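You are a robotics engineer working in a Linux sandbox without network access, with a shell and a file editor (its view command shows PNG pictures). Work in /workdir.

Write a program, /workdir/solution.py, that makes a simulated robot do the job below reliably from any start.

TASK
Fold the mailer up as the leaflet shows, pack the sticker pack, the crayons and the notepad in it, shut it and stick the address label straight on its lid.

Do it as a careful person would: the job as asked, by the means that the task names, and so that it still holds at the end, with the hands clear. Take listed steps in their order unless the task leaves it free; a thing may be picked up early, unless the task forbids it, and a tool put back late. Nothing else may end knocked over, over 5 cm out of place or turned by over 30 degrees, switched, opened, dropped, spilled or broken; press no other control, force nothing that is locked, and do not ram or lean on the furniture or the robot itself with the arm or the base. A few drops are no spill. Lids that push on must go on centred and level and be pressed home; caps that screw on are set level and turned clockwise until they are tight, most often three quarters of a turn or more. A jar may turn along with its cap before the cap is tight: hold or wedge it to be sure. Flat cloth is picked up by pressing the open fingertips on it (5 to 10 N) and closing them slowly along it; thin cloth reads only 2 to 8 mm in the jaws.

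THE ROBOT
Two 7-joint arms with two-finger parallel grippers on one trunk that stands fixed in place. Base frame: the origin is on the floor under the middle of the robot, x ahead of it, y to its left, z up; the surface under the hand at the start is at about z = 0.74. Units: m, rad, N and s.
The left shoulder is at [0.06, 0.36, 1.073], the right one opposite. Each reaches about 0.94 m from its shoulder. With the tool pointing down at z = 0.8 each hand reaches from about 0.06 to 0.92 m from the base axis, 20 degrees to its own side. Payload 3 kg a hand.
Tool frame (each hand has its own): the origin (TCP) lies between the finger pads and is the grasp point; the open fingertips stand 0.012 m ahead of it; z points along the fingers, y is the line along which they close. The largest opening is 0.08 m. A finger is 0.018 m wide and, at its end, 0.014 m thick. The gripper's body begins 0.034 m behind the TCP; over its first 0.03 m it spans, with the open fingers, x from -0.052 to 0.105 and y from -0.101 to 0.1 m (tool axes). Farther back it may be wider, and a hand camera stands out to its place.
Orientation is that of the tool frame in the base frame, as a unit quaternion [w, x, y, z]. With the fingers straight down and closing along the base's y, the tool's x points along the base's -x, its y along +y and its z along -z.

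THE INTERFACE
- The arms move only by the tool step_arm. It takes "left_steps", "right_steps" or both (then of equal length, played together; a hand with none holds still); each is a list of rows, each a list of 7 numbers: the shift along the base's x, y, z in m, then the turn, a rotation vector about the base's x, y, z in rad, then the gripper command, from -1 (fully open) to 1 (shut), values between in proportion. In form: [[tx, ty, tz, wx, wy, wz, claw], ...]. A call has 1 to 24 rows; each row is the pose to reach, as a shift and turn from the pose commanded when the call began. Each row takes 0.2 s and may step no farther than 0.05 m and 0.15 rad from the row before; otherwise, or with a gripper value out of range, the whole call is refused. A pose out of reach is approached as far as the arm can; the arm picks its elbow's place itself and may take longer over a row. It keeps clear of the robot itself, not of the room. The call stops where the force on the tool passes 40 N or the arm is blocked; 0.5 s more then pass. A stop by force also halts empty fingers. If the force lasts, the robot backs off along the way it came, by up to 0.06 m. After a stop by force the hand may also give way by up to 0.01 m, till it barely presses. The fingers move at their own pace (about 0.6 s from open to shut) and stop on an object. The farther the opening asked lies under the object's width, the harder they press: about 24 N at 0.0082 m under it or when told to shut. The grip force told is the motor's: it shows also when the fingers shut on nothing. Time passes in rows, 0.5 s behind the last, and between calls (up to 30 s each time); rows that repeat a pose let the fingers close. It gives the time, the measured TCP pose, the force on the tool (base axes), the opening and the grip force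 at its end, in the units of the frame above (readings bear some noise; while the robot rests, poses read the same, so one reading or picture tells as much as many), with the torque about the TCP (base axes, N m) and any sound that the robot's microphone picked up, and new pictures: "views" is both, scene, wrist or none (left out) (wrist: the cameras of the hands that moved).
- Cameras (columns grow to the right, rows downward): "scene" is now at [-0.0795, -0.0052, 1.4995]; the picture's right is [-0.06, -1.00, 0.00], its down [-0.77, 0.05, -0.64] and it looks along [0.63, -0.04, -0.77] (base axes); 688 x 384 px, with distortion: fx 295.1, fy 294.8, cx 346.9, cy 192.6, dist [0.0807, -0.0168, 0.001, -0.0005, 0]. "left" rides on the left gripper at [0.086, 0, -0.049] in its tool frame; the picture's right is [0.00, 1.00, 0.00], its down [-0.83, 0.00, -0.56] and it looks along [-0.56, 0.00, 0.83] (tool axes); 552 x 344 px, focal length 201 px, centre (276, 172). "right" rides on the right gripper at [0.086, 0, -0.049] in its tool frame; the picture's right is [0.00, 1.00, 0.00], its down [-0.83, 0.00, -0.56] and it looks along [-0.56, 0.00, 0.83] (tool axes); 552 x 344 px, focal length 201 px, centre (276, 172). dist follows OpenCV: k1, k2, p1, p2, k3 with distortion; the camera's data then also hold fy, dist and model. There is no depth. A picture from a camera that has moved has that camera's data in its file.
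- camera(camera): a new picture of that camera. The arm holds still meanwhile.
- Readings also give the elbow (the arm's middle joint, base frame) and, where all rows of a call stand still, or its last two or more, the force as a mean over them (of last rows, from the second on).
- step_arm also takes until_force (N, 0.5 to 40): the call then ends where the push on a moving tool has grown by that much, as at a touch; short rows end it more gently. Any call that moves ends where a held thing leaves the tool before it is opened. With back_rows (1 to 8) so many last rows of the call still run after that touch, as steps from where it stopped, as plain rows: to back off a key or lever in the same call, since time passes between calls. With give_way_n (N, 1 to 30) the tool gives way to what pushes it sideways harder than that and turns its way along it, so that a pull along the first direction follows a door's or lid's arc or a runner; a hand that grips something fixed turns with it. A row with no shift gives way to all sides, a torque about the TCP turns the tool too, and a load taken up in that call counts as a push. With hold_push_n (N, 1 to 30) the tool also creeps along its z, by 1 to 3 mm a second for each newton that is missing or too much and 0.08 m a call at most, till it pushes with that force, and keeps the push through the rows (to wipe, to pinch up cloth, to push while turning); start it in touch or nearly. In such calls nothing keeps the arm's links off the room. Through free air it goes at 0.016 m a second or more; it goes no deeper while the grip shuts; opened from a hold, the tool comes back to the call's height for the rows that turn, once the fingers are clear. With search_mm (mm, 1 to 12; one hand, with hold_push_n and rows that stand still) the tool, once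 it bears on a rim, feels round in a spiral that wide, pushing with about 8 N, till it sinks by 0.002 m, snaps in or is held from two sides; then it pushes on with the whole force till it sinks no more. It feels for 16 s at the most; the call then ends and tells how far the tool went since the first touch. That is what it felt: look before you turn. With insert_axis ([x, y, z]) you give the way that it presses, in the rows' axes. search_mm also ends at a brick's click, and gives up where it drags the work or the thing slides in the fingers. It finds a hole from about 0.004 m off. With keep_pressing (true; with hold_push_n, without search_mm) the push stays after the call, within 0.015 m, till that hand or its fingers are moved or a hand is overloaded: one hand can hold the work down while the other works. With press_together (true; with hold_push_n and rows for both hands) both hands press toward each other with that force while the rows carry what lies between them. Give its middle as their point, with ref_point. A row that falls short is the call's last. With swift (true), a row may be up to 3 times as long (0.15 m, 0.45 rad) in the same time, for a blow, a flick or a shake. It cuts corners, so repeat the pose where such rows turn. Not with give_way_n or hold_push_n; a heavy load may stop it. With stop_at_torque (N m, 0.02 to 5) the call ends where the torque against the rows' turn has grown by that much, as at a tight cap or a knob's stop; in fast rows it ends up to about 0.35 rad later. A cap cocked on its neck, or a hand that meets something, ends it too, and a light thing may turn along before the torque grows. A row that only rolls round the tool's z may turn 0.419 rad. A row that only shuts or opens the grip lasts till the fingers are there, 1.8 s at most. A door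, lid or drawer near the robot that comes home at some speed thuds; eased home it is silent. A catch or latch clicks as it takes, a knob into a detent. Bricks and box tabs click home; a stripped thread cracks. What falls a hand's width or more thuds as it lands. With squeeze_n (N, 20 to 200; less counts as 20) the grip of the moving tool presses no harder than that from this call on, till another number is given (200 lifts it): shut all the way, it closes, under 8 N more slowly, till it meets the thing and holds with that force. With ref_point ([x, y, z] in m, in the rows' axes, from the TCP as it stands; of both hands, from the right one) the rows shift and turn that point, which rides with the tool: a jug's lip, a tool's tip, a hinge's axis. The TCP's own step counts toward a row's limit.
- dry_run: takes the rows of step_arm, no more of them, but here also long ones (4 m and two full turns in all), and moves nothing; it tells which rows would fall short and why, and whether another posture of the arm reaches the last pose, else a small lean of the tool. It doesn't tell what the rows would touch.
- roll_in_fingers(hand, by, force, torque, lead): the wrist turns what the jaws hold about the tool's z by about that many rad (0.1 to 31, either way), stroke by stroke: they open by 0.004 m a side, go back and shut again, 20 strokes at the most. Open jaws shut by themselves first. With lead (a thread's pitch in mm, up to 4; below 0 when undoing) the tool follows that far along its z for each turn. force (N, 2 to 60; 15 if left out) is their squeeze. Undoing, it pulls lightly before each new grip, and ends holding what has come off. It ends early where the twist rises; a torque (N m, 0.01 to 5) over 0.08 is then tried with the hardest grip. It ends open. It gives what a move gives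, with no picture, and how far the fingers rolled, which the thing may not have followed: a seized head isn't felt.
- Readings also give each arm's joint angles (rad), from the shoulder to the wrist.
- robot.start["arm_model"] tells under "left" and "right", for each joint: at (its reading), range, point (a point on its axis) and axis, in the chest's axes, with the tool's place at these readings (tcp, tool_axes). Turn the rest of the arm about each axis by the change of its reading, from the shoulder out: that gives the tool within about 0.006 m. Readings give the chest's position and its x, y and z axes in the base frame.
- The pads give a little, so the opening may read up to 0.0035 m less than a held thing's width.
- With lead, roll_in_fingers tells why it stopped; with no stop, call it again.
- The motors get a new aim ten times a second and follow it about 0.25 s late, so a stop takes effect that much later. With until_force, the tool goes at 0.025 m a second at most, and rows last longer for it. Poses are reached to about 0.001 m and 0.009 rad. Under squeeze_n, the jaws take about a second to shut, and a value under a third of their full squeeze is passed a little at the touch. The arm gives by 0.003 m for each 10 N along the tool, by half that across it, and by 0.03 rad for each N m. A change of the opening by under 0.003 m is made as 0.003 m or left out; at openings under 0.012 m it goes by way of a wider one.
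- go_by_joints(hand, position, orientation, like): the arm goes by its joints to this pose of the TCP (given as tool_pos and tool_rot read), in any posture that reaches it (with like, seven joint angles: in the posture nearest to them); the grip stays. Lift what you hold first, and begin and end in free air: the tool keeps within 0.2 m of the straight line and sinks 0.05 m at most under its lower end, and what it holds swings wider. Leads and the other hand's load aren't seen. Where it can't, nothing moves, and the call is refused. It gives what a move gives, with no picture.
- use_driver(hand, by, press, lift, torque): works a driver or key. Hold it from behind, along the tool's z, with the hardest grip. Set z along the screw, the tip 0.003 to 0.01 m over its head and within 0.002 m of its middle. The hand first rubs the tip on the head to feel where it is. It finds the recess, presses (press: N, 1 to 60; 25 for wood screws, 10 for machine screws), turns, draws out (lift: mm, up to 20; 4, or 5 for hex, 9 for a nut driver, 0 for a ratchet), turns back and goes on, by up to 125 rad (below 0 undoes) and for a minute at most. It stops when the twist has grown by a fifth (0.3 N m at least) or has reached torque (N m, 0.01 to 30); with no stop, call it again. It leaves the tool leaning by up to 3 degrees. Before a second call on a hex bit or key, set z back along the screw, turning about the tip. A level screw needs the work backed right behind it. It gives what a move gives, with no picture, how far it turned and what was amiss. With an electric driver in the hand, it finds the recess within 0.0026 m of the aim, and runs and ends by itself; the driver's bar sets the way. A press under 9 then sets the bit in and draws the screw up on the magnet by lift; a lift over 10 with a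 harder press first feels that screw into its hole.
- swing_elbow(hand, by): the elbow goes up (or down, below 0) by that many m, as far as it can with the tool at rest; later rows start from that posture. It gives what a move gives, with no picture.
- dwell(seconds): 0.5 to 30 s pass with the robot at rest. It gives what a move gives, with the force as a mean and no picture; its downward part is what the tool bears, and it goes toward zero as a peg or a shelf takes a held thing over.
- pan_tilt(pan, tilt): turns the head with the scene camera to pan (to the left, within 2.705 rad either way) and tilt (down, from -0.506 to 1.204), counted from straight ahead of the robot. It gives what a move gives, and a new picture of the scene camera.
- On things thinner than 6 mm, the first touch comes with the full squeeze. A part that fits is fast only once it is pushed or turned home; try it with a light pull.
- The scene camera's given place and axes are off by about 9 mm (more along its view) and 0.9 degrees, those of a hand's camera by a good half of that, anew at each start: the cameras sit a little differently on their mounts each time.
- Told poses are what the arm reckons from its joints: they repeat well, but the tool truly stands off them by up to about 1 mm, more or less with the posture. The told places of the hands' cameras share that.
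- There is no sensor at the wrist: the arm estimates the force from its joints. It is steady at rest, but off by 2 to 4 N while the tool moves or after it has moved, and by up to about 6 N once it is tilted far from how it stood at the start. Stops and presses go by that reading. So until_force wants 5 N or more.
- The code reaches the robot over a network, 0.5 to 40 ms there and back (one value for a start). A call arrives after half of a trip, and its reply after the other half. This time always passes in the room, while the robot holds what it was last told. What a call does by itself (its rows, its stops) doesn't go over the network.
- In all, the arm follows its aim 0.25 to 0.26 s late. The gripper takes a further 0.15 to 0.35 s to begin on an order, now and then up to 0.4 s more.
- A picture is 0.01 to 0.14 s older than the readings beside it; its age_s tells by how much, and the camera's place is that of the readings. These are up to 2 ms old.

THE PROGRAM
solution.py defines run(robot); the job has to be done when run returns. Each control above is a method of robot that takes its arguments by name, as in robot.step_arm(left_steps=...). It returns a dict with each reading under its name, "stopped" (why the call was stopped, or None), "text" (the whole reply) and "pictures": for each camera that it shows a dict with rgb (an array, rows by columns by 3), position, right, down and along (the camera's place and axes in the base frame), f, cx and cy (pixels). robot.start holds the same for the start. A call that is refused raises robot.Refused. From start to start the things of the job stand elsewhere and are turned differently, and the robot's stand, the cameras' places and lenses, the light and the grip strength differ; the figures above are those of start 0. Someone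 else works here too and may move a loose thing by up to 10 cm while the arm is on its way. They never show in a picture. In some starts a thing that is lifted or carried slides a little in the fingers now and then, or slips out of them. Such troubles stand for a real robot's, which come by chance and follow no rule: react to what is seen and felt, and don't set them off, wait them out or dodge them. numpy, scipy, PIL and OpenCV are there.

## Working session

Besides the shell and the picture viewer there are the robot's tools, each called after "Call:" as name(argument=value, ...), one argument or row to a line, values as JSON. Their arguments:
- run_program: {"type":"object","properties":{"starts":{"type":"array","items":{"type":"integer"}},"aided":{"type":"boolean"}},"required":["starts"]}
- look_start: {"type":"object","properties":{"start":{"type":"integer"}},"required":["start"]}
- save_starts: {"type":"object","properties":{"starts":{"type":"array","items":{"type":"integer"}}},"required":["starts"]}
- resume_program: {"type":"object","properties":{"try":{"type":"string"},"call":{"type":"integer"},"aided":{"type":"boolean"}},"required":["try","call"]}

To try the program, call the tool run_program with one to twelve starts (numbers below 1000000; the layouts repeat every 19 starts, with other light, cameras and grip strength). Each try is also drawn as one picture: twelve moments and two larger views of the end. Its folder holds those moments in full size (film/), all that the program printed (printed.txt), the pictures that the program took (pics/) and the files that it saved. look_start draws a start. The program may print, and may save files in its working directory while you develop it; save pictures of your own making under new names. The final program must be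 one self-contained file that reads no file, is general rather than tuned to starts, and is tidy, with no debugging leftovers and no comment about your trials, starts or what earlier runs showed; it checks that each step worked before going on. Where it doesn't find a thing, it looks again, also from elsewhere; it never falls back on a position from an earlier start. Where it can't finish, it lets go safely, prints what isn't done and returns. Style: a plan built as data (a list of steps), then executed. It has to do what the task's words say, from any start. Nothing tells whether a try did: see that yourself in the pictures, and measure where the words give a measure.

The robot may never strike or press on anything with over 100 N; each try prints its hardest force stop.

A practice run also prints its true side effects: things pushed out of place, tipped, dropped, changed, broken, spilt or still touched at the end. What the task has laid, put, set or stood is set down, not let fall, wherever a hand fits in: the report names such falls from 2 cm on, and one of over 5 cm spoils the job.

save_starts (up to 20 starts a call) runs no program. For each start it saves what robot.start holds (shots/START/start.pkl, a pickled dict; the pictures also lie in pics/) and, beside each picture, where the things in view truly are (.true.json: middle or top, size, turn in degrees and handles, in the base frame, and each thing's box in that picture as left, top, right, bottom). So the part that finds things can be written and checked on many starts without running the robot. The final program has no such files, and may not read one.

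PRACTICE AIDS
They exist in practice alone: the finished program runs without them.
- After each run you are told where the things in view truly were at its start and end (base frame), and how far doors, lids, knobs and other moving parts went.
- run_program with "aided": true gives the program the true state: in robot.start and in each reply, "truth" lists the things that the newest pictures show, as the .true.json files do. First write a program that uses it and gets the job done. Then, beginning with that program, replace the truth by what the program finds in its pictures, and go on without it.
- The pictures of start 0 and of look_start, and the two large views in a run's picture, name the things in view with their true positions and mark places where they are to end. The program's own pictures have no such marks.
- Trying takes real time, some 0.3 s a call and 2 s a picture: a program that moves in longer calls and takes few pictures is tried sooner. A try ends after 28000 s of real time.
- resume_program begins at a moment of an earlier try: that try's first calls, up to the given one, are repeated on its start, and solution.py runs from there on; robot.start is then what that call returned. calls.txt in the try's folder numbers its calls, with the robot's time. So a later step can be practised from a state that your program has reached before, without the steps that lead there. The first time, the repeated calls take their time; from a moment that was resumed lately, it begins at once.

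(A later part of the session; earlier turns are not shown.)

```bash
cd /workdir && cat src/c_eyes.py
```

```text
# ---------------------------------------------------------------- seeing

WOOD = np.array([200.0, 177.0, 128.0])      # the table top in white light
LABEL = np.array([60.0, 85.0])
Item = namedtuple("Item", "size colour")
ITEMS = {
    "sticker pack": Item((50, 100, 17), lambda r, g, b: (b < 0.56 * g) & (r > 0.95 * g) & (r < 1.3 * g)),
    "crayons": Item((46, 98, 18), lambda r, g, b: (r < 0.86 * g - 4) & (b > r) & (b < 1.1 * g)),
    "notepad": Item((50, 76, 16), lambda r, g, b: (b > 1.14 * g + 4) & (b > 1.05 * r) & (r > g + 2)),
}
LOW, OVER_TRAY, OVER_FEEDER = range(3)
MOUNT_SPREAD = np.array([5.0, 5.0, 10.0, 0.5, 0.5, 0.5])     # mm and degrees that a camera may sit off


def white_balance(picture):
    """The gains that give the table its true colour in a picture that mostly shows the table."""
    colours = cv2.blur(np.float32(picture["rgb"]), (5, 5))[::3, ::3].reshape(-1, 3)
    yellowness = colours[:, 1] - colours[:, 2]
    return WOOD / np.median(colours[yellowness >= np.percentile(yellowness, 88)], axis=0)


class View:
    """A white-balanced picture and its camera. `mount` corrects the camera's told place and axes."""

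    def __init__(self, camera, picture, mount, gains):
        self.camera = camera
        self.told_place = np.array(picture["position"], float)
        self.told_axes = Rotation.from_matrix(np.transpose([picture[k] for k in ("right", "down", "along")])).as_matrix()
        self.focal = np.array([picture["f"], picture.get("fy", picture["f"])])
        self.centre = np.array([picture["cx"], picture["cy"]])
        self.lens = np.array(picture.get("dist", np.zeros(5)), float)
        self.remount(mount)
        self.rgb = np.float32(picture["rgb"] * gains)
        self.size = np.array(self.rgb.shape[1::-1])
        self.red, self.green, self.blue = cv2.split(cv2.GaussianBlur(self.rgb, (0, 0), 0.8))
        self.light = (self.red + self.green + self.blue) / 3 + 10
        self.magenta = 0.68 * self.red + 0.32 * self.blue - self.green      # zero on wood and on all greys
        self.pink = np.float32((self.magenta > 0.075 * self.light) & (self.red > self.blue * 0.92)
                               & (0.35 * self.red + 0.65 * self.blue - self.green > 0.035 * self.light))
        self.wood = np.float32((self.blue < 0.86 * self.green) & (self.blue > 0.45 * self.green)
                               & (self.red > self.green) & (self.light > 55)) * (1 - self.pink)

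    def remount(self, mount):
        self.place = self.told_place + self.told_axes @ mount[:3] / 1000
        self.axes = self.told_axes @ cv2.Rodrigues(np.radians(mount[3:]))[0]

    def _distort(self, flat):
        k1, k2, p1, p2, k3 = self.lens
        x, y = flat[..., 0], flat[..., 1]
        r = np.minimum(x * x + y * y, 2.5)
        bulge = 1 + r * (k1 + r * (k2 + r * k3))
        return np.stack([x * bulge + 2 * p1 * x * y + p2 * (r + 2 * x * x), y * bulge + 2 * p2 * x * y + p1 * (r + 2 * y * y)], -1)

    def project(self, points):
        seen = (points - self.place) @ self.axes
        return self.centre + self.focal * self._distort(seen[..., :2] / np.maximum(seen[..., 2:], 1e-4))

    def rays(self, pixels):
        flat = goal = (pixels - self.centre) / self.focal
        for _ in range(6 if self.lens.any() else 0):
            flat = flat + goal - self._distort(flat)
        return np.concatenate([flat, np.ones_like(flat[..., :1])], -1) @ self.axes.T

    def at_height(self, pixels, z):
        rays = self.rays(np.asarray(pixels, float))
        return self.place + rays * (z - self.place[2]) / np.minimum(rays[..., 2:], -1e-3)

    def shows(self, pixels, margin=0):
        return ((pixels >= margin) & (pixels <= self.size - 1 - margin)).all(-1)

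    @staticmethod
    def sample(image, pixels):
        return map_coordinates(image, [pixels[..., 1], pixels[..., 0]], order=1, prefilter=False)


def panels_met(view, frame, placed, pixels):
    """For each pixel, the number of the nearest panel that its ray meets, or -1."""
    eye, rays = frame.local(view.place), view.rays(pixels) @ frame.axes
    nearest, met = np.full(len(rays), np.inf), np.full(len(rays), -1)
    for number, (name, (axes, shift)) in enumerate(placed.items()):
        start, along = (eye - shift) @ axes, rays @ axes
        way = (CARD * (start[2] > CARD / 2) - start[2]) / (along[:, 2] + 1e-12)
        normals, limits = PANELS[name].bounds
        inside = ((start[:2] + way[:, None] * along[:, :2]) @ normals.T <= limits).all(1) & (way > 0) & (way < nearest)
        nearest[inside], met[inside] = way[inside], number
    return met


def place_points(frame, placed, numbers, points):
    """Where points of the flat blank lie in the room, each on the panel with its number."""
    axes, shifts = (np.array(part) for part in zip(*placed.values()))
    return frame.world(np.einsum("nij,nj->ni", axes[numbers], points) + shifts[numbers])


class Outline:
    """The points of the mailer's rim that stand against the background in a view, and where the view has them."""

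    def __init__(self, view, frame, bends, reach):
        self.view, placed = view, fold(bends)
        eye = frame.local(view.place)
        faces = np.array([CARD * ((eye - shift) @ axes[:, 2] > CARD / 2) for axes, shift in placed.values()])
        numbers, points = RIM.numbers, np.column_stack([RIM.points, faces[RIM.numbers]])
        pixels, ahead, beyond = (view.project(place_points(frame, placed, numbers, points + np.pad(step, ((0, 0), (0, 1)))))
                                 for step in (0 * RIM.outward, RIM.outward[:, ::-1] * (1, -1), RIM.outward))
        normals = (ahead - pixels)[:, ::-1] * (1, -1)
        normals /= np.linalg.norm(normals, axis=1, keepdims=True) + 1e-9
        normals *= np.sign(((beyond - pixels) * normals).sum(1, keepdims=True))
        keep = view.shows(pixels, reach + 3)
        keep &= view.sample(view.pink + view.wood, pixels - 3 * normals) > 0.5        # else something hides it
        for offset, on_card in ((-2.0, True), (1.5, False), (4.0, False)):
            keep &= (panels_met(view, frame, placed, pixels + offset * normals) >= 0) == on_card
        self.numbers, self.points, self.normals = numbers[keep], points[keep], normals[keep]
        self.offsets = self._edge_offsets(pixels[keep], reach)
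        self.found = np.isfinite(self.offsets)
        self.goals = pixels[keep] + np.nan_to_num(self.offsets)[:, None] * self.normals

    def _edge_offsets(self, pixels, reach):
        """How far along its normal each point finds the end of the pink; nan where it finds none."""
        view, steps = self.view, np.arange(-reach, reach + 0.1, 0.5)
        def along(image, offset):
            return view.sample(image, pixels[:, None] + (steps + offset)[None, :, None] * self.normals[:, None])
        drop = along(view.magenta, -1) - along(view.magenta, 1)
        edge = (along(view.pink, -2) > 0.5) & (along(view.pink, 2.5) < 0.5) & (drop > 3)
        best = np.clip(np.argmax(drop * edge / (1 + (steps / reach) ** 2), axis=1), 1, len(steps) - 2)
        before, peak, after = (drop[np.arange(len(pixels)), best + k] for k in (-1, 0, 1))
        offsets = steps[best] + 0.25 * np.clip((after - before) / np.maximum(2 * peak - before - after, 1e-3), -2, 2)
        return np.where(edge.any(1), offsets, np.nan)

    def misses(self, frame, placed):
        pixels = self.view.project(place_points(frame, placed, self.numbers, self.points))
        return ((pixels - self.goals) * self.normals).sum(1)[self.found]


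def fit_mailer(views, frame, bends, free=(), mounts=None, reaches=(10, 6, 3, 2)):
    """Fits the mailer's place, the `free` bends and, if given, the cameras' `mounts` to its outline in the views.

    Gives the frame, the bends and the share of the outline that then lies where it should.
    """
    cameras = sorted(mounts or ())
    def state(values):
        for k, camera in enumerate(cameras):
            mounts[camera] = values[3 + len(free):][6 * k:6 * k + 6] * MOUNT_SPREAD
        for view in views if cameras else ():
            view.remount(mounts[view.camera])
        return frame.moved(*values[:3]), {**bends, **{n: float(bends.get(n, 0) + v) for n, v in zip(free, values[3:])}}
    def misses(values):
        moved, bent = state(values)
        placed = fold(bent)
        return np.concatenate([*(outline.misses(moved, placed) for outline in outlines), values * stiffness])
    stiffness = np.array([0.01] * 3 + [0.1] * len(free) + [1.0] * 6 * len(cameras))
    values = np.zeros(len(stiffness))
    for reach in reaches:
        outlines = [Outline(view, *state(values), reach) for view in views]
        miss = misses(values)
        slopes = np.transpose([(misses(values + 0.01 * unit) - miss) / 0.01 for unit in np.eye(len(values))])
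        step = np.zeros(len(values))
        for _ in range(6):
            weights = 1 / (1 + ((miss + slopes @ step) / (0.25 * reach)) ** 2)
            weights[-len(values):] = 1
            step = -np.linalg.solve(slopes.T * weights @ slopes, slopes.T * weights @ miss)
        values = values + step
    hits = np.sum(np.abs(misses(values)[:-len(values)]) < 1.2)
    return (*state(values), hits / max(60, sum(len(outline.found) for outline in outlines)))


def search_mailer(views, near, bends, shift, angle):
    """The frame, up to `shift` mm and `angle` degrees from `near`, at which most of the mailer falls on pink."""
    points = place_points(Frame((0, 0, 0), 0), fold(bends), *SPOTS)
    for shifts, angles in ((span(-shift, shift, 20), span(-angle, angle, 10)), (span(-18, 18, 6), span(-9, 9, 3))):
        offsets = np.array([(dx, dy, 0) for dx in shifts for dy in shifts])
        scores = np.zeros((len(angles), len(offsets)))
        for k, degrees in enumerate(angles):
            spots = near.moved(0, 0, degrees).world(1000 * points) + offsets[:, None] / 1000
            for view in views:
                pixels = view.project(spots)
                scores[k] += np.where(view.shows(pixels), view.sample(view.pink, pixels), 0.6).sum(1)
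        k, j = np.unravel_index(scores.argmax(), scores.shape)
        near = near.moved(*offsets[j, :2], angles[k])
    return near


def gauge_bend(views, frame, bends, name):
    """Of the ways in which a crease may stand, that in which the panels best match the shades of the views."""
    ways = possible_bends(name)
    placings = [fold({**bends, **way}) for way in ways]
    carried = np.flatnonzero([name in lineage(panel) for panel in PANELS])
    rim = np.isin(RIM.numbers, carried)
    costs = np.zeros(len(ways))
    for view in views:
        swept = view.project(np.vstack([place_points(frame, placed, RIM.numbers[rim], np.pad(RIM.points[rim], ((0, 0), (0, 1))))
                                        for placed in placings]))
        low, high = np.clip([swept.min(0) - 4, swept.max(0) + 4], 0, view.size - 1)
        stride = max(1.0, np.sqrt(np.prod(high - low) / 2500))
        pixels = np.mgrid[low[0]:high[0]:stride, low[1]:high[1]:stride].reshape(2, -1).T
        pink, shade = view.sample(view.pink, pixels) > 0.5, np.log(view.sample(view.light, pixels))
        for k, placed in enumerate(placings):
            met = panels_met(view, frame, placed, pixels)
            on = pink & (met >= 0)
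            means = np.bincount(met[on], shade[on], len(PANELS)) / np.maximum(np.bincount(met[on], minlength=len(PANELS)), 1)
            costs[k] += np.sum(pink != (met >= 0)) + np.minimum(((shade[on] - means[met[on]]) / 0.4) ** 2, 1).sum()
    return ways[costs.argmin()]


def stray_share(view, frame, bends):
    """The share of the mailer's visible spots that fall well out on the bare table. Panels seen edge on don't count."""
    spots, lifted = (place_points(frame, fold(bends), SPOTS[0], SPOTS[1] + height * UP) for height in (0, 1000))
    distances = np.linalg.norm(spots - view.place, axis=1)
    facing = np.abs(((lifted - spots) * (spots - view.place)).sum(1)) > 0.25 * distances
    pixels, pixel_size = view.project(spots[facing]), 1000 * distances[facing] / view.focal[0]
    bare = np.sum(view.sample(cv2.distanceTransform(np.uint8(view.wood), cv2.DIST_L2, 3) - 1, pixels) * pixel_size > 3)
    return bare / max(bare + view.sample(view.pink, pixels).sum(), 30)


def find_table_edge(views, y):
    """The x of the table's front edge near that y, where its bright top ends."""
    xs, ys = np.arange(0.15, 0.55, 0.001), np.linspace(y - 0.3, y + 0.3, 121)
    found = []
    for view in views:
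        pixels = view.project(np.stack(np.broadcast_arrays(xs[:, None], ys, TABLE), -1))
        green = view.sample(view.green, pixels)
        usable = view.shows(pixels, 2) & (view.sample(cv2.dilate(view.pink, np.ones((7, 7))), pixels) == 0)
        both = usable[6:] & usable[:-6] & (view.sample(view.wood, pixels)[6:] > 0)
        rise = np.sum((green[6:] - green[:-6]) * both, 1) / np.maximum(both.sum(1), 30)
        if rise.max() > 25:
            near = (np.abs(np.arange(len(rise)) - rise.argmax()) < 5) & (rise > rise.max() / 2)
            found.append(np.average(xs[3:-3][near], weights=rise[near]))
    agreed = [x for x in found if abs(x - np.median(found)) < 0.006]
    return np.mean(agreed) if len(agreed) > len(views) / 2 else None


def item_pixels(view, item):
    """The largest patch of an item's colour."""
    mask = np.uint8(item.colour(view.red, view.green, view.blue) & (view.light > 22))
    count, patches = cv2.connectedComponents(cv2.dilate(mask, np.ones((3, 3))))
    sizes = np.bincount(patches[mask > 0], minlength=count)
    return np.argwhere((patches == sizes.argmax()) & (mask > 0))[:, ::-1]


def find_item(view, item, floor, tolerance):
    """The frame of the top of a boxed item that lies at the height `floor`, with Y along it; None if it isn't seen."""
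    pixels = item_pixels(view, item)
    if len(pixels) < 40:
        return None
    directions = np.array([heading(a)[:2] for a in range(0, 360, 15)]).T
    extents = (pixels @ directions).max(0)
    corners = np.array([(x, y, z) for x in (-0.5, 0.5) for y in (-0.5, 0.5) for z in (-1, 0)]) * item.size
    middle = Frame(view.at_height(pixels.mean(0), floor + item.size[2] / 1000), 0)
    def misses(values):
        miss = (view.project(middle.moved(*values).world(corners)) @ directions).max(0) - extents
        return miss - np.clip(np.median(miss), -1, 2)       # blur thins or thickens a patch all round
    best = min((least_squares(misses, (0, 0, yaw), loss="soft_l1", max_nfev=20) for yaw in (-60, 0, 60)), key=lambda fit: fit.cost)
    millimetres = np.abs(best.fun).mean() * 1000 * np.linalg.norm(middle.origin - view.place) / view.focal[0]
    return middle.moved(*best.x) if millimetres < tolerance else None


def find_label(view, plane, reach):
    """The frame of the label within `reach` mm of the origin of the level frame `plane`, or None.

    Its Y runs along the label, away from the robot.
    """
    steps = np.arange(-reach, reach + 1.0)
    pixels = view.project(plane.world(np.stack(np.broadcast_arrays(steps, steps[:, None], 0.0), -1)))
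    whiteness = view.sample(np.minimum(view.green, 4 * view.blue - 3 * view.green), pixels)
    white = cv2.morphologyEx(np.uint8(whiteness > 135), cv2.MORPH_CLOSE, np.ones((5, 5)))
    cv2.drawContours(white, cv2.findContours(white, cv2.RETR_EXTERNAL, cv2.CHAIN_APPROX_SIMPLE)[0], -1, 1, cv2.FILLED)
    solid = cv2.morphologyEx(white, cv2.MORPH_OPEN, cv2.getStructuringElement(cv2.MORPH_ELLIPSE, (25, 25)))
    for contour in cv2.findContours(solid, cv2.RETR_EXTERNAL, cv2.CHAIN_APPROX_NONE)[0]:
        middle, size, angle = cv2.minAreaRect(contour)
        if np.abs(np.sort(size) - LABEL).max() < 8 and cv2.contourArea(contour) > 0.85 * np.prod(size):
            outline = contour[:, 0] - float(reach)
            def misses(values):
                return (np.abs((outline - values[:2]) @ turn(UP, values[2])[:2, :2]) - values[3:] / 2).max(1)
            guess = (middle[0] - reach, middle[1] - reach, angle + 90 * (size[0] > size[1]), *LABEL)
            x, y, yaw = least_squares(misses, guess, loss="cauchy", f_scale=0.7).x[:3]
            return Frame(plane.world((x, y, 0)), wrap(plane.yaw + yaw + 90, 180) - 90)
    return None


class Room:
    """How far each place on the table is from the things that stand on it."""
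    CELL = 0.004
    CORNER = np.array([0.15, -0.8])

    def __init__(self, views, edge, tray, label):
        cells = self.CORNER + self.CELL * np.stack(np.mgrid[:230, :400], -1)
        points = np.concatenate([cells, np.full_like(cells[..., :1], TABLE)], -1)
        bare = np.any([view.sample(view.wood + view.pink, view.project(points)) > 0.5 for view in views], axis=0)
        bare = cv2.morphologyEx(np.uint8(bare | (cells[..., 0] < edge + 0.015)), cv2.MORPH_CLOSE, np.ones((3, 3)))
        bare = cv2.morphologyEx(bare, cv2.MORPH_OPEN, np.ones((7, 7))) > 0
        from_tray, from_label = (np.linalg.norm(cells - place[:2], axis=-1) for place in (tray, label))
        frees = np.logical_or.accumulate([bare & (from_tray > 0.075) & (from_label > 0.055), from_tray < 0.175, from_label < 0.14])
        self.gaps = [1000 * self.CELL * (distance_transform_edt(free) - distance_transform_edt(~free)) for free in frees]

    def gap(self, points, level):
        """Millimetres from each point (x, y) to the nearest thing that reaches up to that level."""
        cells = np.moveaxis((points - self.CORNER) / self.CELL, -1, 0)
        return map_coordinates(self.gaps[level], cells, order=0, mode="nearest")
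```

```bash
cd /workdir && cat src/d_bench.py
```

```text
# ---------------------------------------------------------------- looking about and moving the mailer

INWARD, AHEAD, OUTWARD, BEHIND = 180.0, 90.0, 0.0, 270.0     # bearings in a hand's own frame
CAMERAS = ("scene", *HANDS)
ELBOWS_UP = (0.08, -0.32, 0.0, 2.79, 0.0, 0.67, 0.08)
HOLD_POSTURE = (0.8, 0.2, -0.1, 2.7, 1.0, 0.5, -1.9)
LOOKOUTS = ((0.40, 0.34), (0.52, 0.42), (0.42, 0.47), (0.60, 0.33))     # x and sideways distance, m
TRAY_FLOOR = TABLE + 0.004
FEEDER_TOP = TABLE + 0.075
OVERHANG = 29.0             # mm of the front wall that stick out over the table's edge
GOOD_FIT = 0.62             # share of the mailer's outline that has to match the views

# The room that a step needs round the mailer, as (X from, X to, Y from, Y to, what it passes above), in mm.
# X runs out to the side of the hand that does the step.
BOX = [(-102, 102, -62, 62, LOW), (-140, 140, 40, 110, OVER_TRAY), (-90, 90, 110, 135, OVER_FEEDER)]
FLAPS = [(-222, 222, -60, 60, LOW), (-150, 150, -115, 115, LOW)]
SLIDE_ROOM = [(190, 260, -10, 40, OVER_TRAY)]
BLANK = FLAPS + [(-136, 136, 140, 210, LOW), (-83, 83, 210, 283, LOW)]


class Bench:
    """What is known of the table and of the mailer on it, and the ways to shift the mailer."""

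    def __init__(self, robot):
        self.robot, self.arms = robot, Arms(robot)
        self.mounts = {camera: np.zeros(6) for camera in CAMERAS}
        self.gains = {}
        self.mailer = Frame((0.5, 0.0, TABLE), -90)     # the frame of the mailer's base
        self.bends = {}                                 # degrees that each crease is bent
        self.unsure = set()                             # creases that were bent since the last check
        self.edge = self.room = self.label = None
        self.items = {}
        self.holder, self.lean = None, 0.0              # the hand that pinches the front wall
        self.loads = {}                                 # for each hand, what it carries and the pose where it took that
        self.attempt = 0

    # -- looking

    def look(self, *cameras):
        views = []
        for camera in cameras:
            picture = self.robot.camera(camera=camera)["pictures"][camera]
            if camera not in self.gains:
                self.gains[camera] = white_balance(picture)
            views.append(View(camera, picture, self.mounts[camera], self.gains[camera]))
        return views

    def expect(self, bends):
        """Notes the bends that a move is about to leave in the card."""
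        self.bends.update(bends)
        self.unsure.update(name for name in bends if not name.endswith(("wall top", "inner wall")))

    def free_hands(self):
        return [hand for hand in HANDS if hand != self.holder]

    def parked(self, hand, mailer=None, shift=0.0):
        """A pose clear of the mailer from which the hand's camera sees it."""
        x, y, _ = (mailer or self.mailer).origin
        y = min(y - 0.33, -0.3) if hand == "right" else np.clip(y + 0.33, 0.27, 0.43)
        frame = Frame((np.clip(x - 0.05, 0.42, 0.48), y, TABLE), -90, SIDE[hand])
        return frame.pose((0, -shift, 200 + shift), attitude(-50), self.arms.aim[hand].gap if hand in self.loads else WIDEST)

    def aside(self, hand, pose, outward, up=0.0):
        return shifted(pose, self.mailer.of(hand).axes @ (outward, 0, up))

    def park(self, shift=0.0):
        self.retire({hand: self.parked(hand, shift=shift) for hand in self.free_hands()})

    def retire(self, poses):
        """Takes hands that are clear of everything to these poses, with the elbows up and the wrists unwound."""
        arms = self.arms
        away = [hand for hand, pose in poses.items() if np.linalg.norm(arms.aim[hand].place - pose.place) > 0.06]
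        for hand in list(filter(arms.wound_up, away)):
            arms.take_posture(hand, ELBOWS_UP, shifted(poses[hand], (0, -50 * SIDE[hand], 50)))
            away.remove(hand)
        arms.move({hand: [pose] for hand, pose in poses.items()}, rest=1)
        for hand in filter(arms.wound_up, away):
            arms.take_posture(hand, ELBOWS_UP)

    def lookout(self, hand, number):
        x, aside = LOOKOUTS[number % len(LOOKOUTS)]
        aside = max(aside, 0.3 - SIDE[hand] * self.mailer.origin[1] * bool(self.bends))
        return Frame((x, 0, TABLE), -90, SIDE[hand]).pose((1000 * aside, 0, 240), attitude(BEHIND), WIDEST)

    def seek(self, hand, what, find, views=()):
        """Finds a thing in the views at hand, else in new ones from other places."""
        for number in range(len(LOOKOUTS) + 1):
            if number:
                self.arms.go(hand, self.lookout(hand, number - 1), rest=1)
                views = self.look(hand, "scene")
            found = next(filter(None, map(find, views)), None)
            if found:
                return found
        raise Trouble(f"the {what} is nowhere to be seen")

    def seek_item(self, name, views=()):
        self.items[name] = self.seek("left", name, lambda view: find_item(view, ITEMS[name], TRAY_FLOOR, 5.0), views)

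    def seek_label(self, views=()):
        plane = Frame((0.58, -0.38, FEEDER_TOP), -90)
        self.label = self.seek("right", "label", lambda view: find_label(view, plane, 300), views)

    def survey(self):
        """Finds everything on the table. Seen from three sides, the flat blank also shows how the cameras sit."""
        arms = self.arms
        self.retire({hand: self.lookout(hand, self.attempt) for hand in HANDS})
        self.robot.pan_tilt(pan=0.0, tilt=0.92)
        views = self.look(*CAMERAS)
        guesses = [search_mailer(views, Frame((0.5, 0.0, TABLE), yaw), {}, 240, 30) for yaw in range(0, 360, 60)]
        fits = [fit_mailer(views, guess, {}, mounts=self.mounts, reaches=(14, 10, 6, 3)) for guess in guesses]
        self.mailer = max(fits, key=lambda fit: fit[2])[0]
        square = Frame(self.mailer.origin, -90)
        for at, camera in (((140, -70, 240), -60), ((140, 30, 180), 10)):
            arms.move({hand: [square.of(hand).pose(at, attitude(camera), WIDEST)] for hand in HANDS}, rest=2)
            views += self.look(*HANDS)
        self.mailer, _, share = fit_mailer(views, self.mailer, {}, mounts=self.mounts, reaches=(14, 10, 6, 3, 2, 2))
        self.edge = find_table_edge(views, self.mailer.origin[1])
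        if share < 0.8 or self.edge is None:
            raise Trouble("the blank and the table's edge are not clearly seen")
        for name in ITEMS:
            self.seek_item(name, [view for view in views if view.camera == "left"])
        self.seek_label([view for view in views if view.camera == "right"])
        self.room = Room(views, self.edge, np.mean([item.origin for item in self.items.values()], axis=0), self.label.origin)

    def locate(self, *gauged):
        """Parks the free hands and finds the mailer, its lid's bends and those of the `gauged` creases."""
        for shift in (0, 50, 100):
            self.park(shift)
            views = self.look("scene", *self.free_hands())
            for reach in (0, 140):
                frame = search_mailer(views, self.mailer, self.bends, reach, 40) if reach else self.mailer
                frame, bends, share = self._match(views, frame, gauged)
                if share > GOOD_FIT:
                    self.mailer, self.bends = frame, bends
                    return
        raise Trouble("the mailer is not clearly seen")

    def may_rock(self):
        """While the back wall is low, a raised front wall lets the mailer rest on its base or on its lid."""
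        return "front wall" in self.bends and self.bends["back wall"] < 45

    def _match(self, views, frame, gauged):
        bends = dict(self.bends)
        gauged = ["base"] * self.may_rock() + [name for name in PANELS if name in gauged and name != "base"]
        loose = sorted({*gauged, "back wall", "lid"}) if bends else []
        for _ in range(2):
            for name in gauged:
                bends.update(gauge_bend(views, frame, bends, name))
            before = frame
            frame, bends, share = fit_mailer(views, frame, bends, loose)
            if share > GOOD_FIT and np.linalg.norm(before.local(frame.origin)) < 4:
                break
        return frame, bends, share

    def approach(self, routes, **options):
        """Takes the hands near the mailer and makes sure that it has not been moved meanwhile."""
        self.arms.move(routes, **options)
        if np.median([stray_share(view, self.mailer, self.bends) for view in self.look("scene", *self.free_hands())]) > 0.045:
            raise Trouble("the mailer is no longer where it was")

    # -- choosing where the mailer is to stand

    @staticmethod
    def spots(places, hand, points):
        """For each place (x, y, yaw) of the mailer, where points (X, Y) of a hand's frame lie on the table."""
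        spots = np.array([SIDE[hand] * x + 1j * y for x, y in points]) / 1000
        spots = places[:, :1] + 1j * places[:, 1:2] + np.exp(1j * np.radians(places[:, 2:])) * spots
        return np.stack([spots.real, spots.imag], -1)

    def place(self):
        return np.array([[*self.mailer.origin[:2], self.mailer.yaw]])

    def clearance(self, places, needs, hand="right"):
        """For each place of the mailer, the mm that are left round the room it needs."""
        gaps = [np.full(len(places), np.inf)]
        for x0, x1, y0, y1, level in needs:
            border = [(x, y) for x in span(x0, x1, 20) for y in span(y0, y1, 20) if x in (x0, x1) or y in (y0, y1)]
            gaps.append(self.room.gap(self.spots(places, hand, border), level).min(1))
        return np.min(gaps, axis=0)

    def cramp(self, places, hand):
        """For each place of the mailer, the mm by which that hand's wrist would come too near its shoulder."""
        wrists = self.spots(places, hand, [(190, -110), (300, 0)]) - self.arms.chains[hand].points[1, :2]
        return np.maximum((320, 280) - 1000 * np.linalg.norm(wrists, axis=-1), 0).max(1)

    def best_place(self, xs, ys, yaws, liked, needs, hand, body, penalty):
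        """The frame near `liked` that has room for the step, and for the mailer's `body` on the way there."""
        places = np.stack(np.meshgrid(xs, ys, yaws), -1).reshape(-1, 3)
        here = np.array([*self.mailer.origin[:2], np.mean(yaws) + wrap(self.mailer.yaw - np.mean(yaws))])
        on_way = np.min([self.clearance(here + (places - here) * share, body, hand) for share in (0.25, 0.5, 0.75)], axis=0)
        room = np.minimum(self.clearance(places, body + needs, hand), 22) + np.minimum(on_way, 8)
        x, y, yaw = places[np.argmin((((places - liked) / (0.018, 0.036, 5.0)) ** 2).sum(1) - 4 * room + penalty(places))]
        return Frame((x, y, TABLE), yaw)

    def work_place(self, needs, hand, body, hands=HANDS, crowding=lambda places: 0):
        def penalty(places):
            return sum(self.cramp(places, each) ** 2 for each in hands) / 12 + crowding(places)
        xs = span(max(0.36, self.edge + 0.075), 0.58, 0.01)
        return self.best_place(xs, span(-0.26, 0.16, 0.01), span(-115, -65, 5), (0.47, 0.0, -90), needs, hand, body, penalty)

    # -- sliding the flat blank

    def bring_to_edge(self, needs, penalty):
        """Slides the blank till its front wall sticks out squarely over the table's edge."""
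        x, ys = self.edge + (117 - OVERHANG) / 1000, span(-0.26, 0.16, 0.01)
        goal = self.best_place([x], ys, [-90], (x, -0.04, -90), needs, "right", [], penalty)
        for _ in range(9):
            across, ahead, _ = goal.local(self.mailer.origin)
            angle = wrap(goal.yaw - self.mailer.yaw)
            if abs(across) < 14 and abs(ahead) < 4 and abs(angle) < 3:
                return
            stop = goal
            if abs(angle) > 45:
                yaw = self.mailer.yaw + angle / np.ceil(abs(angle) / 45)
                stop = self.best_place(span(x - 0.02, x + 0.15, 0.01), ys, [yaw], (*goal.origin[:2], yaw), [], "right", BLANK, lambda places: 0)
            self.slide(stop)
            self.locate()
        raise Trouble("the blank does not follow the fingers")

    def slide(self, goal):
        """One stroke of both hands, pressed on the blank. It is longer by what the arms give and the fingers slip."""
        arms, start = self.arms, self.mailer
        angle, shift = wrap(goal.yaw - start.yaw), goal.origin - start.origin
        angle = 1.35 * angle + np.clip(angle, -1, 1)
        shift *= 1.08 + 0.004 / max(np.linalg.norm(shift), 0.004)
        askew = wrap(start.yaw + angle / 2 + 90)
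        askew -= np.clip(askew, *np.clip(30 - abs(angle) / 2, 0, 20) * np.array([-1, 1]))
        places = self.place() + np.outer((0, 0.5, 1), (*shift[:2], angle)) - (0, 0, askew)
        apart = {"left": 130, "right": 120 if self.clearance(places, SLIDE_ROOM).min() > 8 else 62}
        def fingers(hand, share, height):
            blank = Frame(start.origin + shift * share, start.yaw + angle * share)
            frame = Frame(blank.world((0, 15, 0)), blank.yaw - askew, SIDE[hand])
            return frame.pose((apart[hand], 0, height), attitude(OUTWARD, 12, OUTWARD))
        self.approach({hand: [fingers(hand, 0, 120)] for hand in HANDS})
        arms.move({hand: [fingers(hand, 0, 9)] for hand in HANDS})
        arms.move({hand: [fingers(hand, 0, 1)] for hand in HANDS}, pace=TOUCH)
        arms.move({hand: [fingers(hand, share, 1) for share in span(0, 1, 0.125)] for hand in HANDS}, pace=6, swing=0.05, may_stop=True)
        arms.move({hand: [raised(arms.aim[hand], 90)] for hand in HANDS})

    # -- holding the mailer by its front wall

    def wall_grip(self, hand, frame=None, lift=0.0, gap=0.0):
        """The pose of a hand that pinches the front wall, with the mailer standing at `frame`."""
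        at = (80 - self.lean / 5, -59, 46 + lift + self.lean / 15)
        return (frame or self.mailer).of(hand).pose(at, attitude(OUTWARD, self.lean, OUTWARD), gap, (0, 0, 0))

    def take_hold(self, hand, lean):
        if (self.holder, self.lean) == (hand, lean):
            return
        arms = self.arms
        if self.holder:
            self.let_go()
            self.locate()
        self.lean = lean
        around = self.wall_grip(hand, gap=56)
        before = shifted(around, -18 * self.mailer.axes[:, 1])
        arms.go(hand, self.parked(hand, shift=50))
        arms.take_posture(hand, HOLD_POSTURE, raised(shifted(before, self.mailer.of(hand).axes @ (35, -25, 0)), 80))
        self.approach({hand: [raised(before, 50)]})
        arms.go(hand, before, around, pace=25)
        self.holder = hand
        if not 1.0 < arms.grip(hand, 0) < 8.0:
            raise Trouble("the front wall is not between the fingers")
        self.bends["front wall"] = 90

    def carry(self, goal):
        """Draws the mailer over the table to the goal and holds it down there."""
        hand, other = self.holder, OTHER[self.holder]
        if np.linalg.norm(self.mailer.local(goal.origin)) > 12 or abs(wrap(goal.yaw - self.mailer.yaw)) > 3:
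            self.arms.move({hand: [self.wall_grip(hand, lift=2), self.wall_grip(hand, goal, 2)],
                            other: [self.arms.aim[other], self.parked(other, goal)]}, pace=14, swing=0.05)
            self.mailer = goal
        self.arms.go(hand, self.wall_grip(hand, lift=-3 - self.lean / 12), pace=2)
        if self.arms.opening(hand) < 1.0:
            raise Trouble("the front wall has slipped out of the fingers")
        self.locate()

    def let_go(self):
        hand, arms, ahead = self.holder, self.arms, self.mailer.axes[:, 1]
        self.holder = None
        arms.grip(hand, 56)
        before = shifted(arms.aim[hand], -18 * ahead)
        arms.go(hand, before, raised(before, 55), raised(shifted(before, self.mailer.of(hand).axes @ (35, -25, 0)), 80))

    def press(self, hand, pose, newtons):
        """Sets the fingers down on the card at `pose` and leans on it."""
        self.arms.go(hand, raised(pose, 5))
        self.arms.go(hand, raised(pose, -GIVE * newtons), pace=TOUCH)
```

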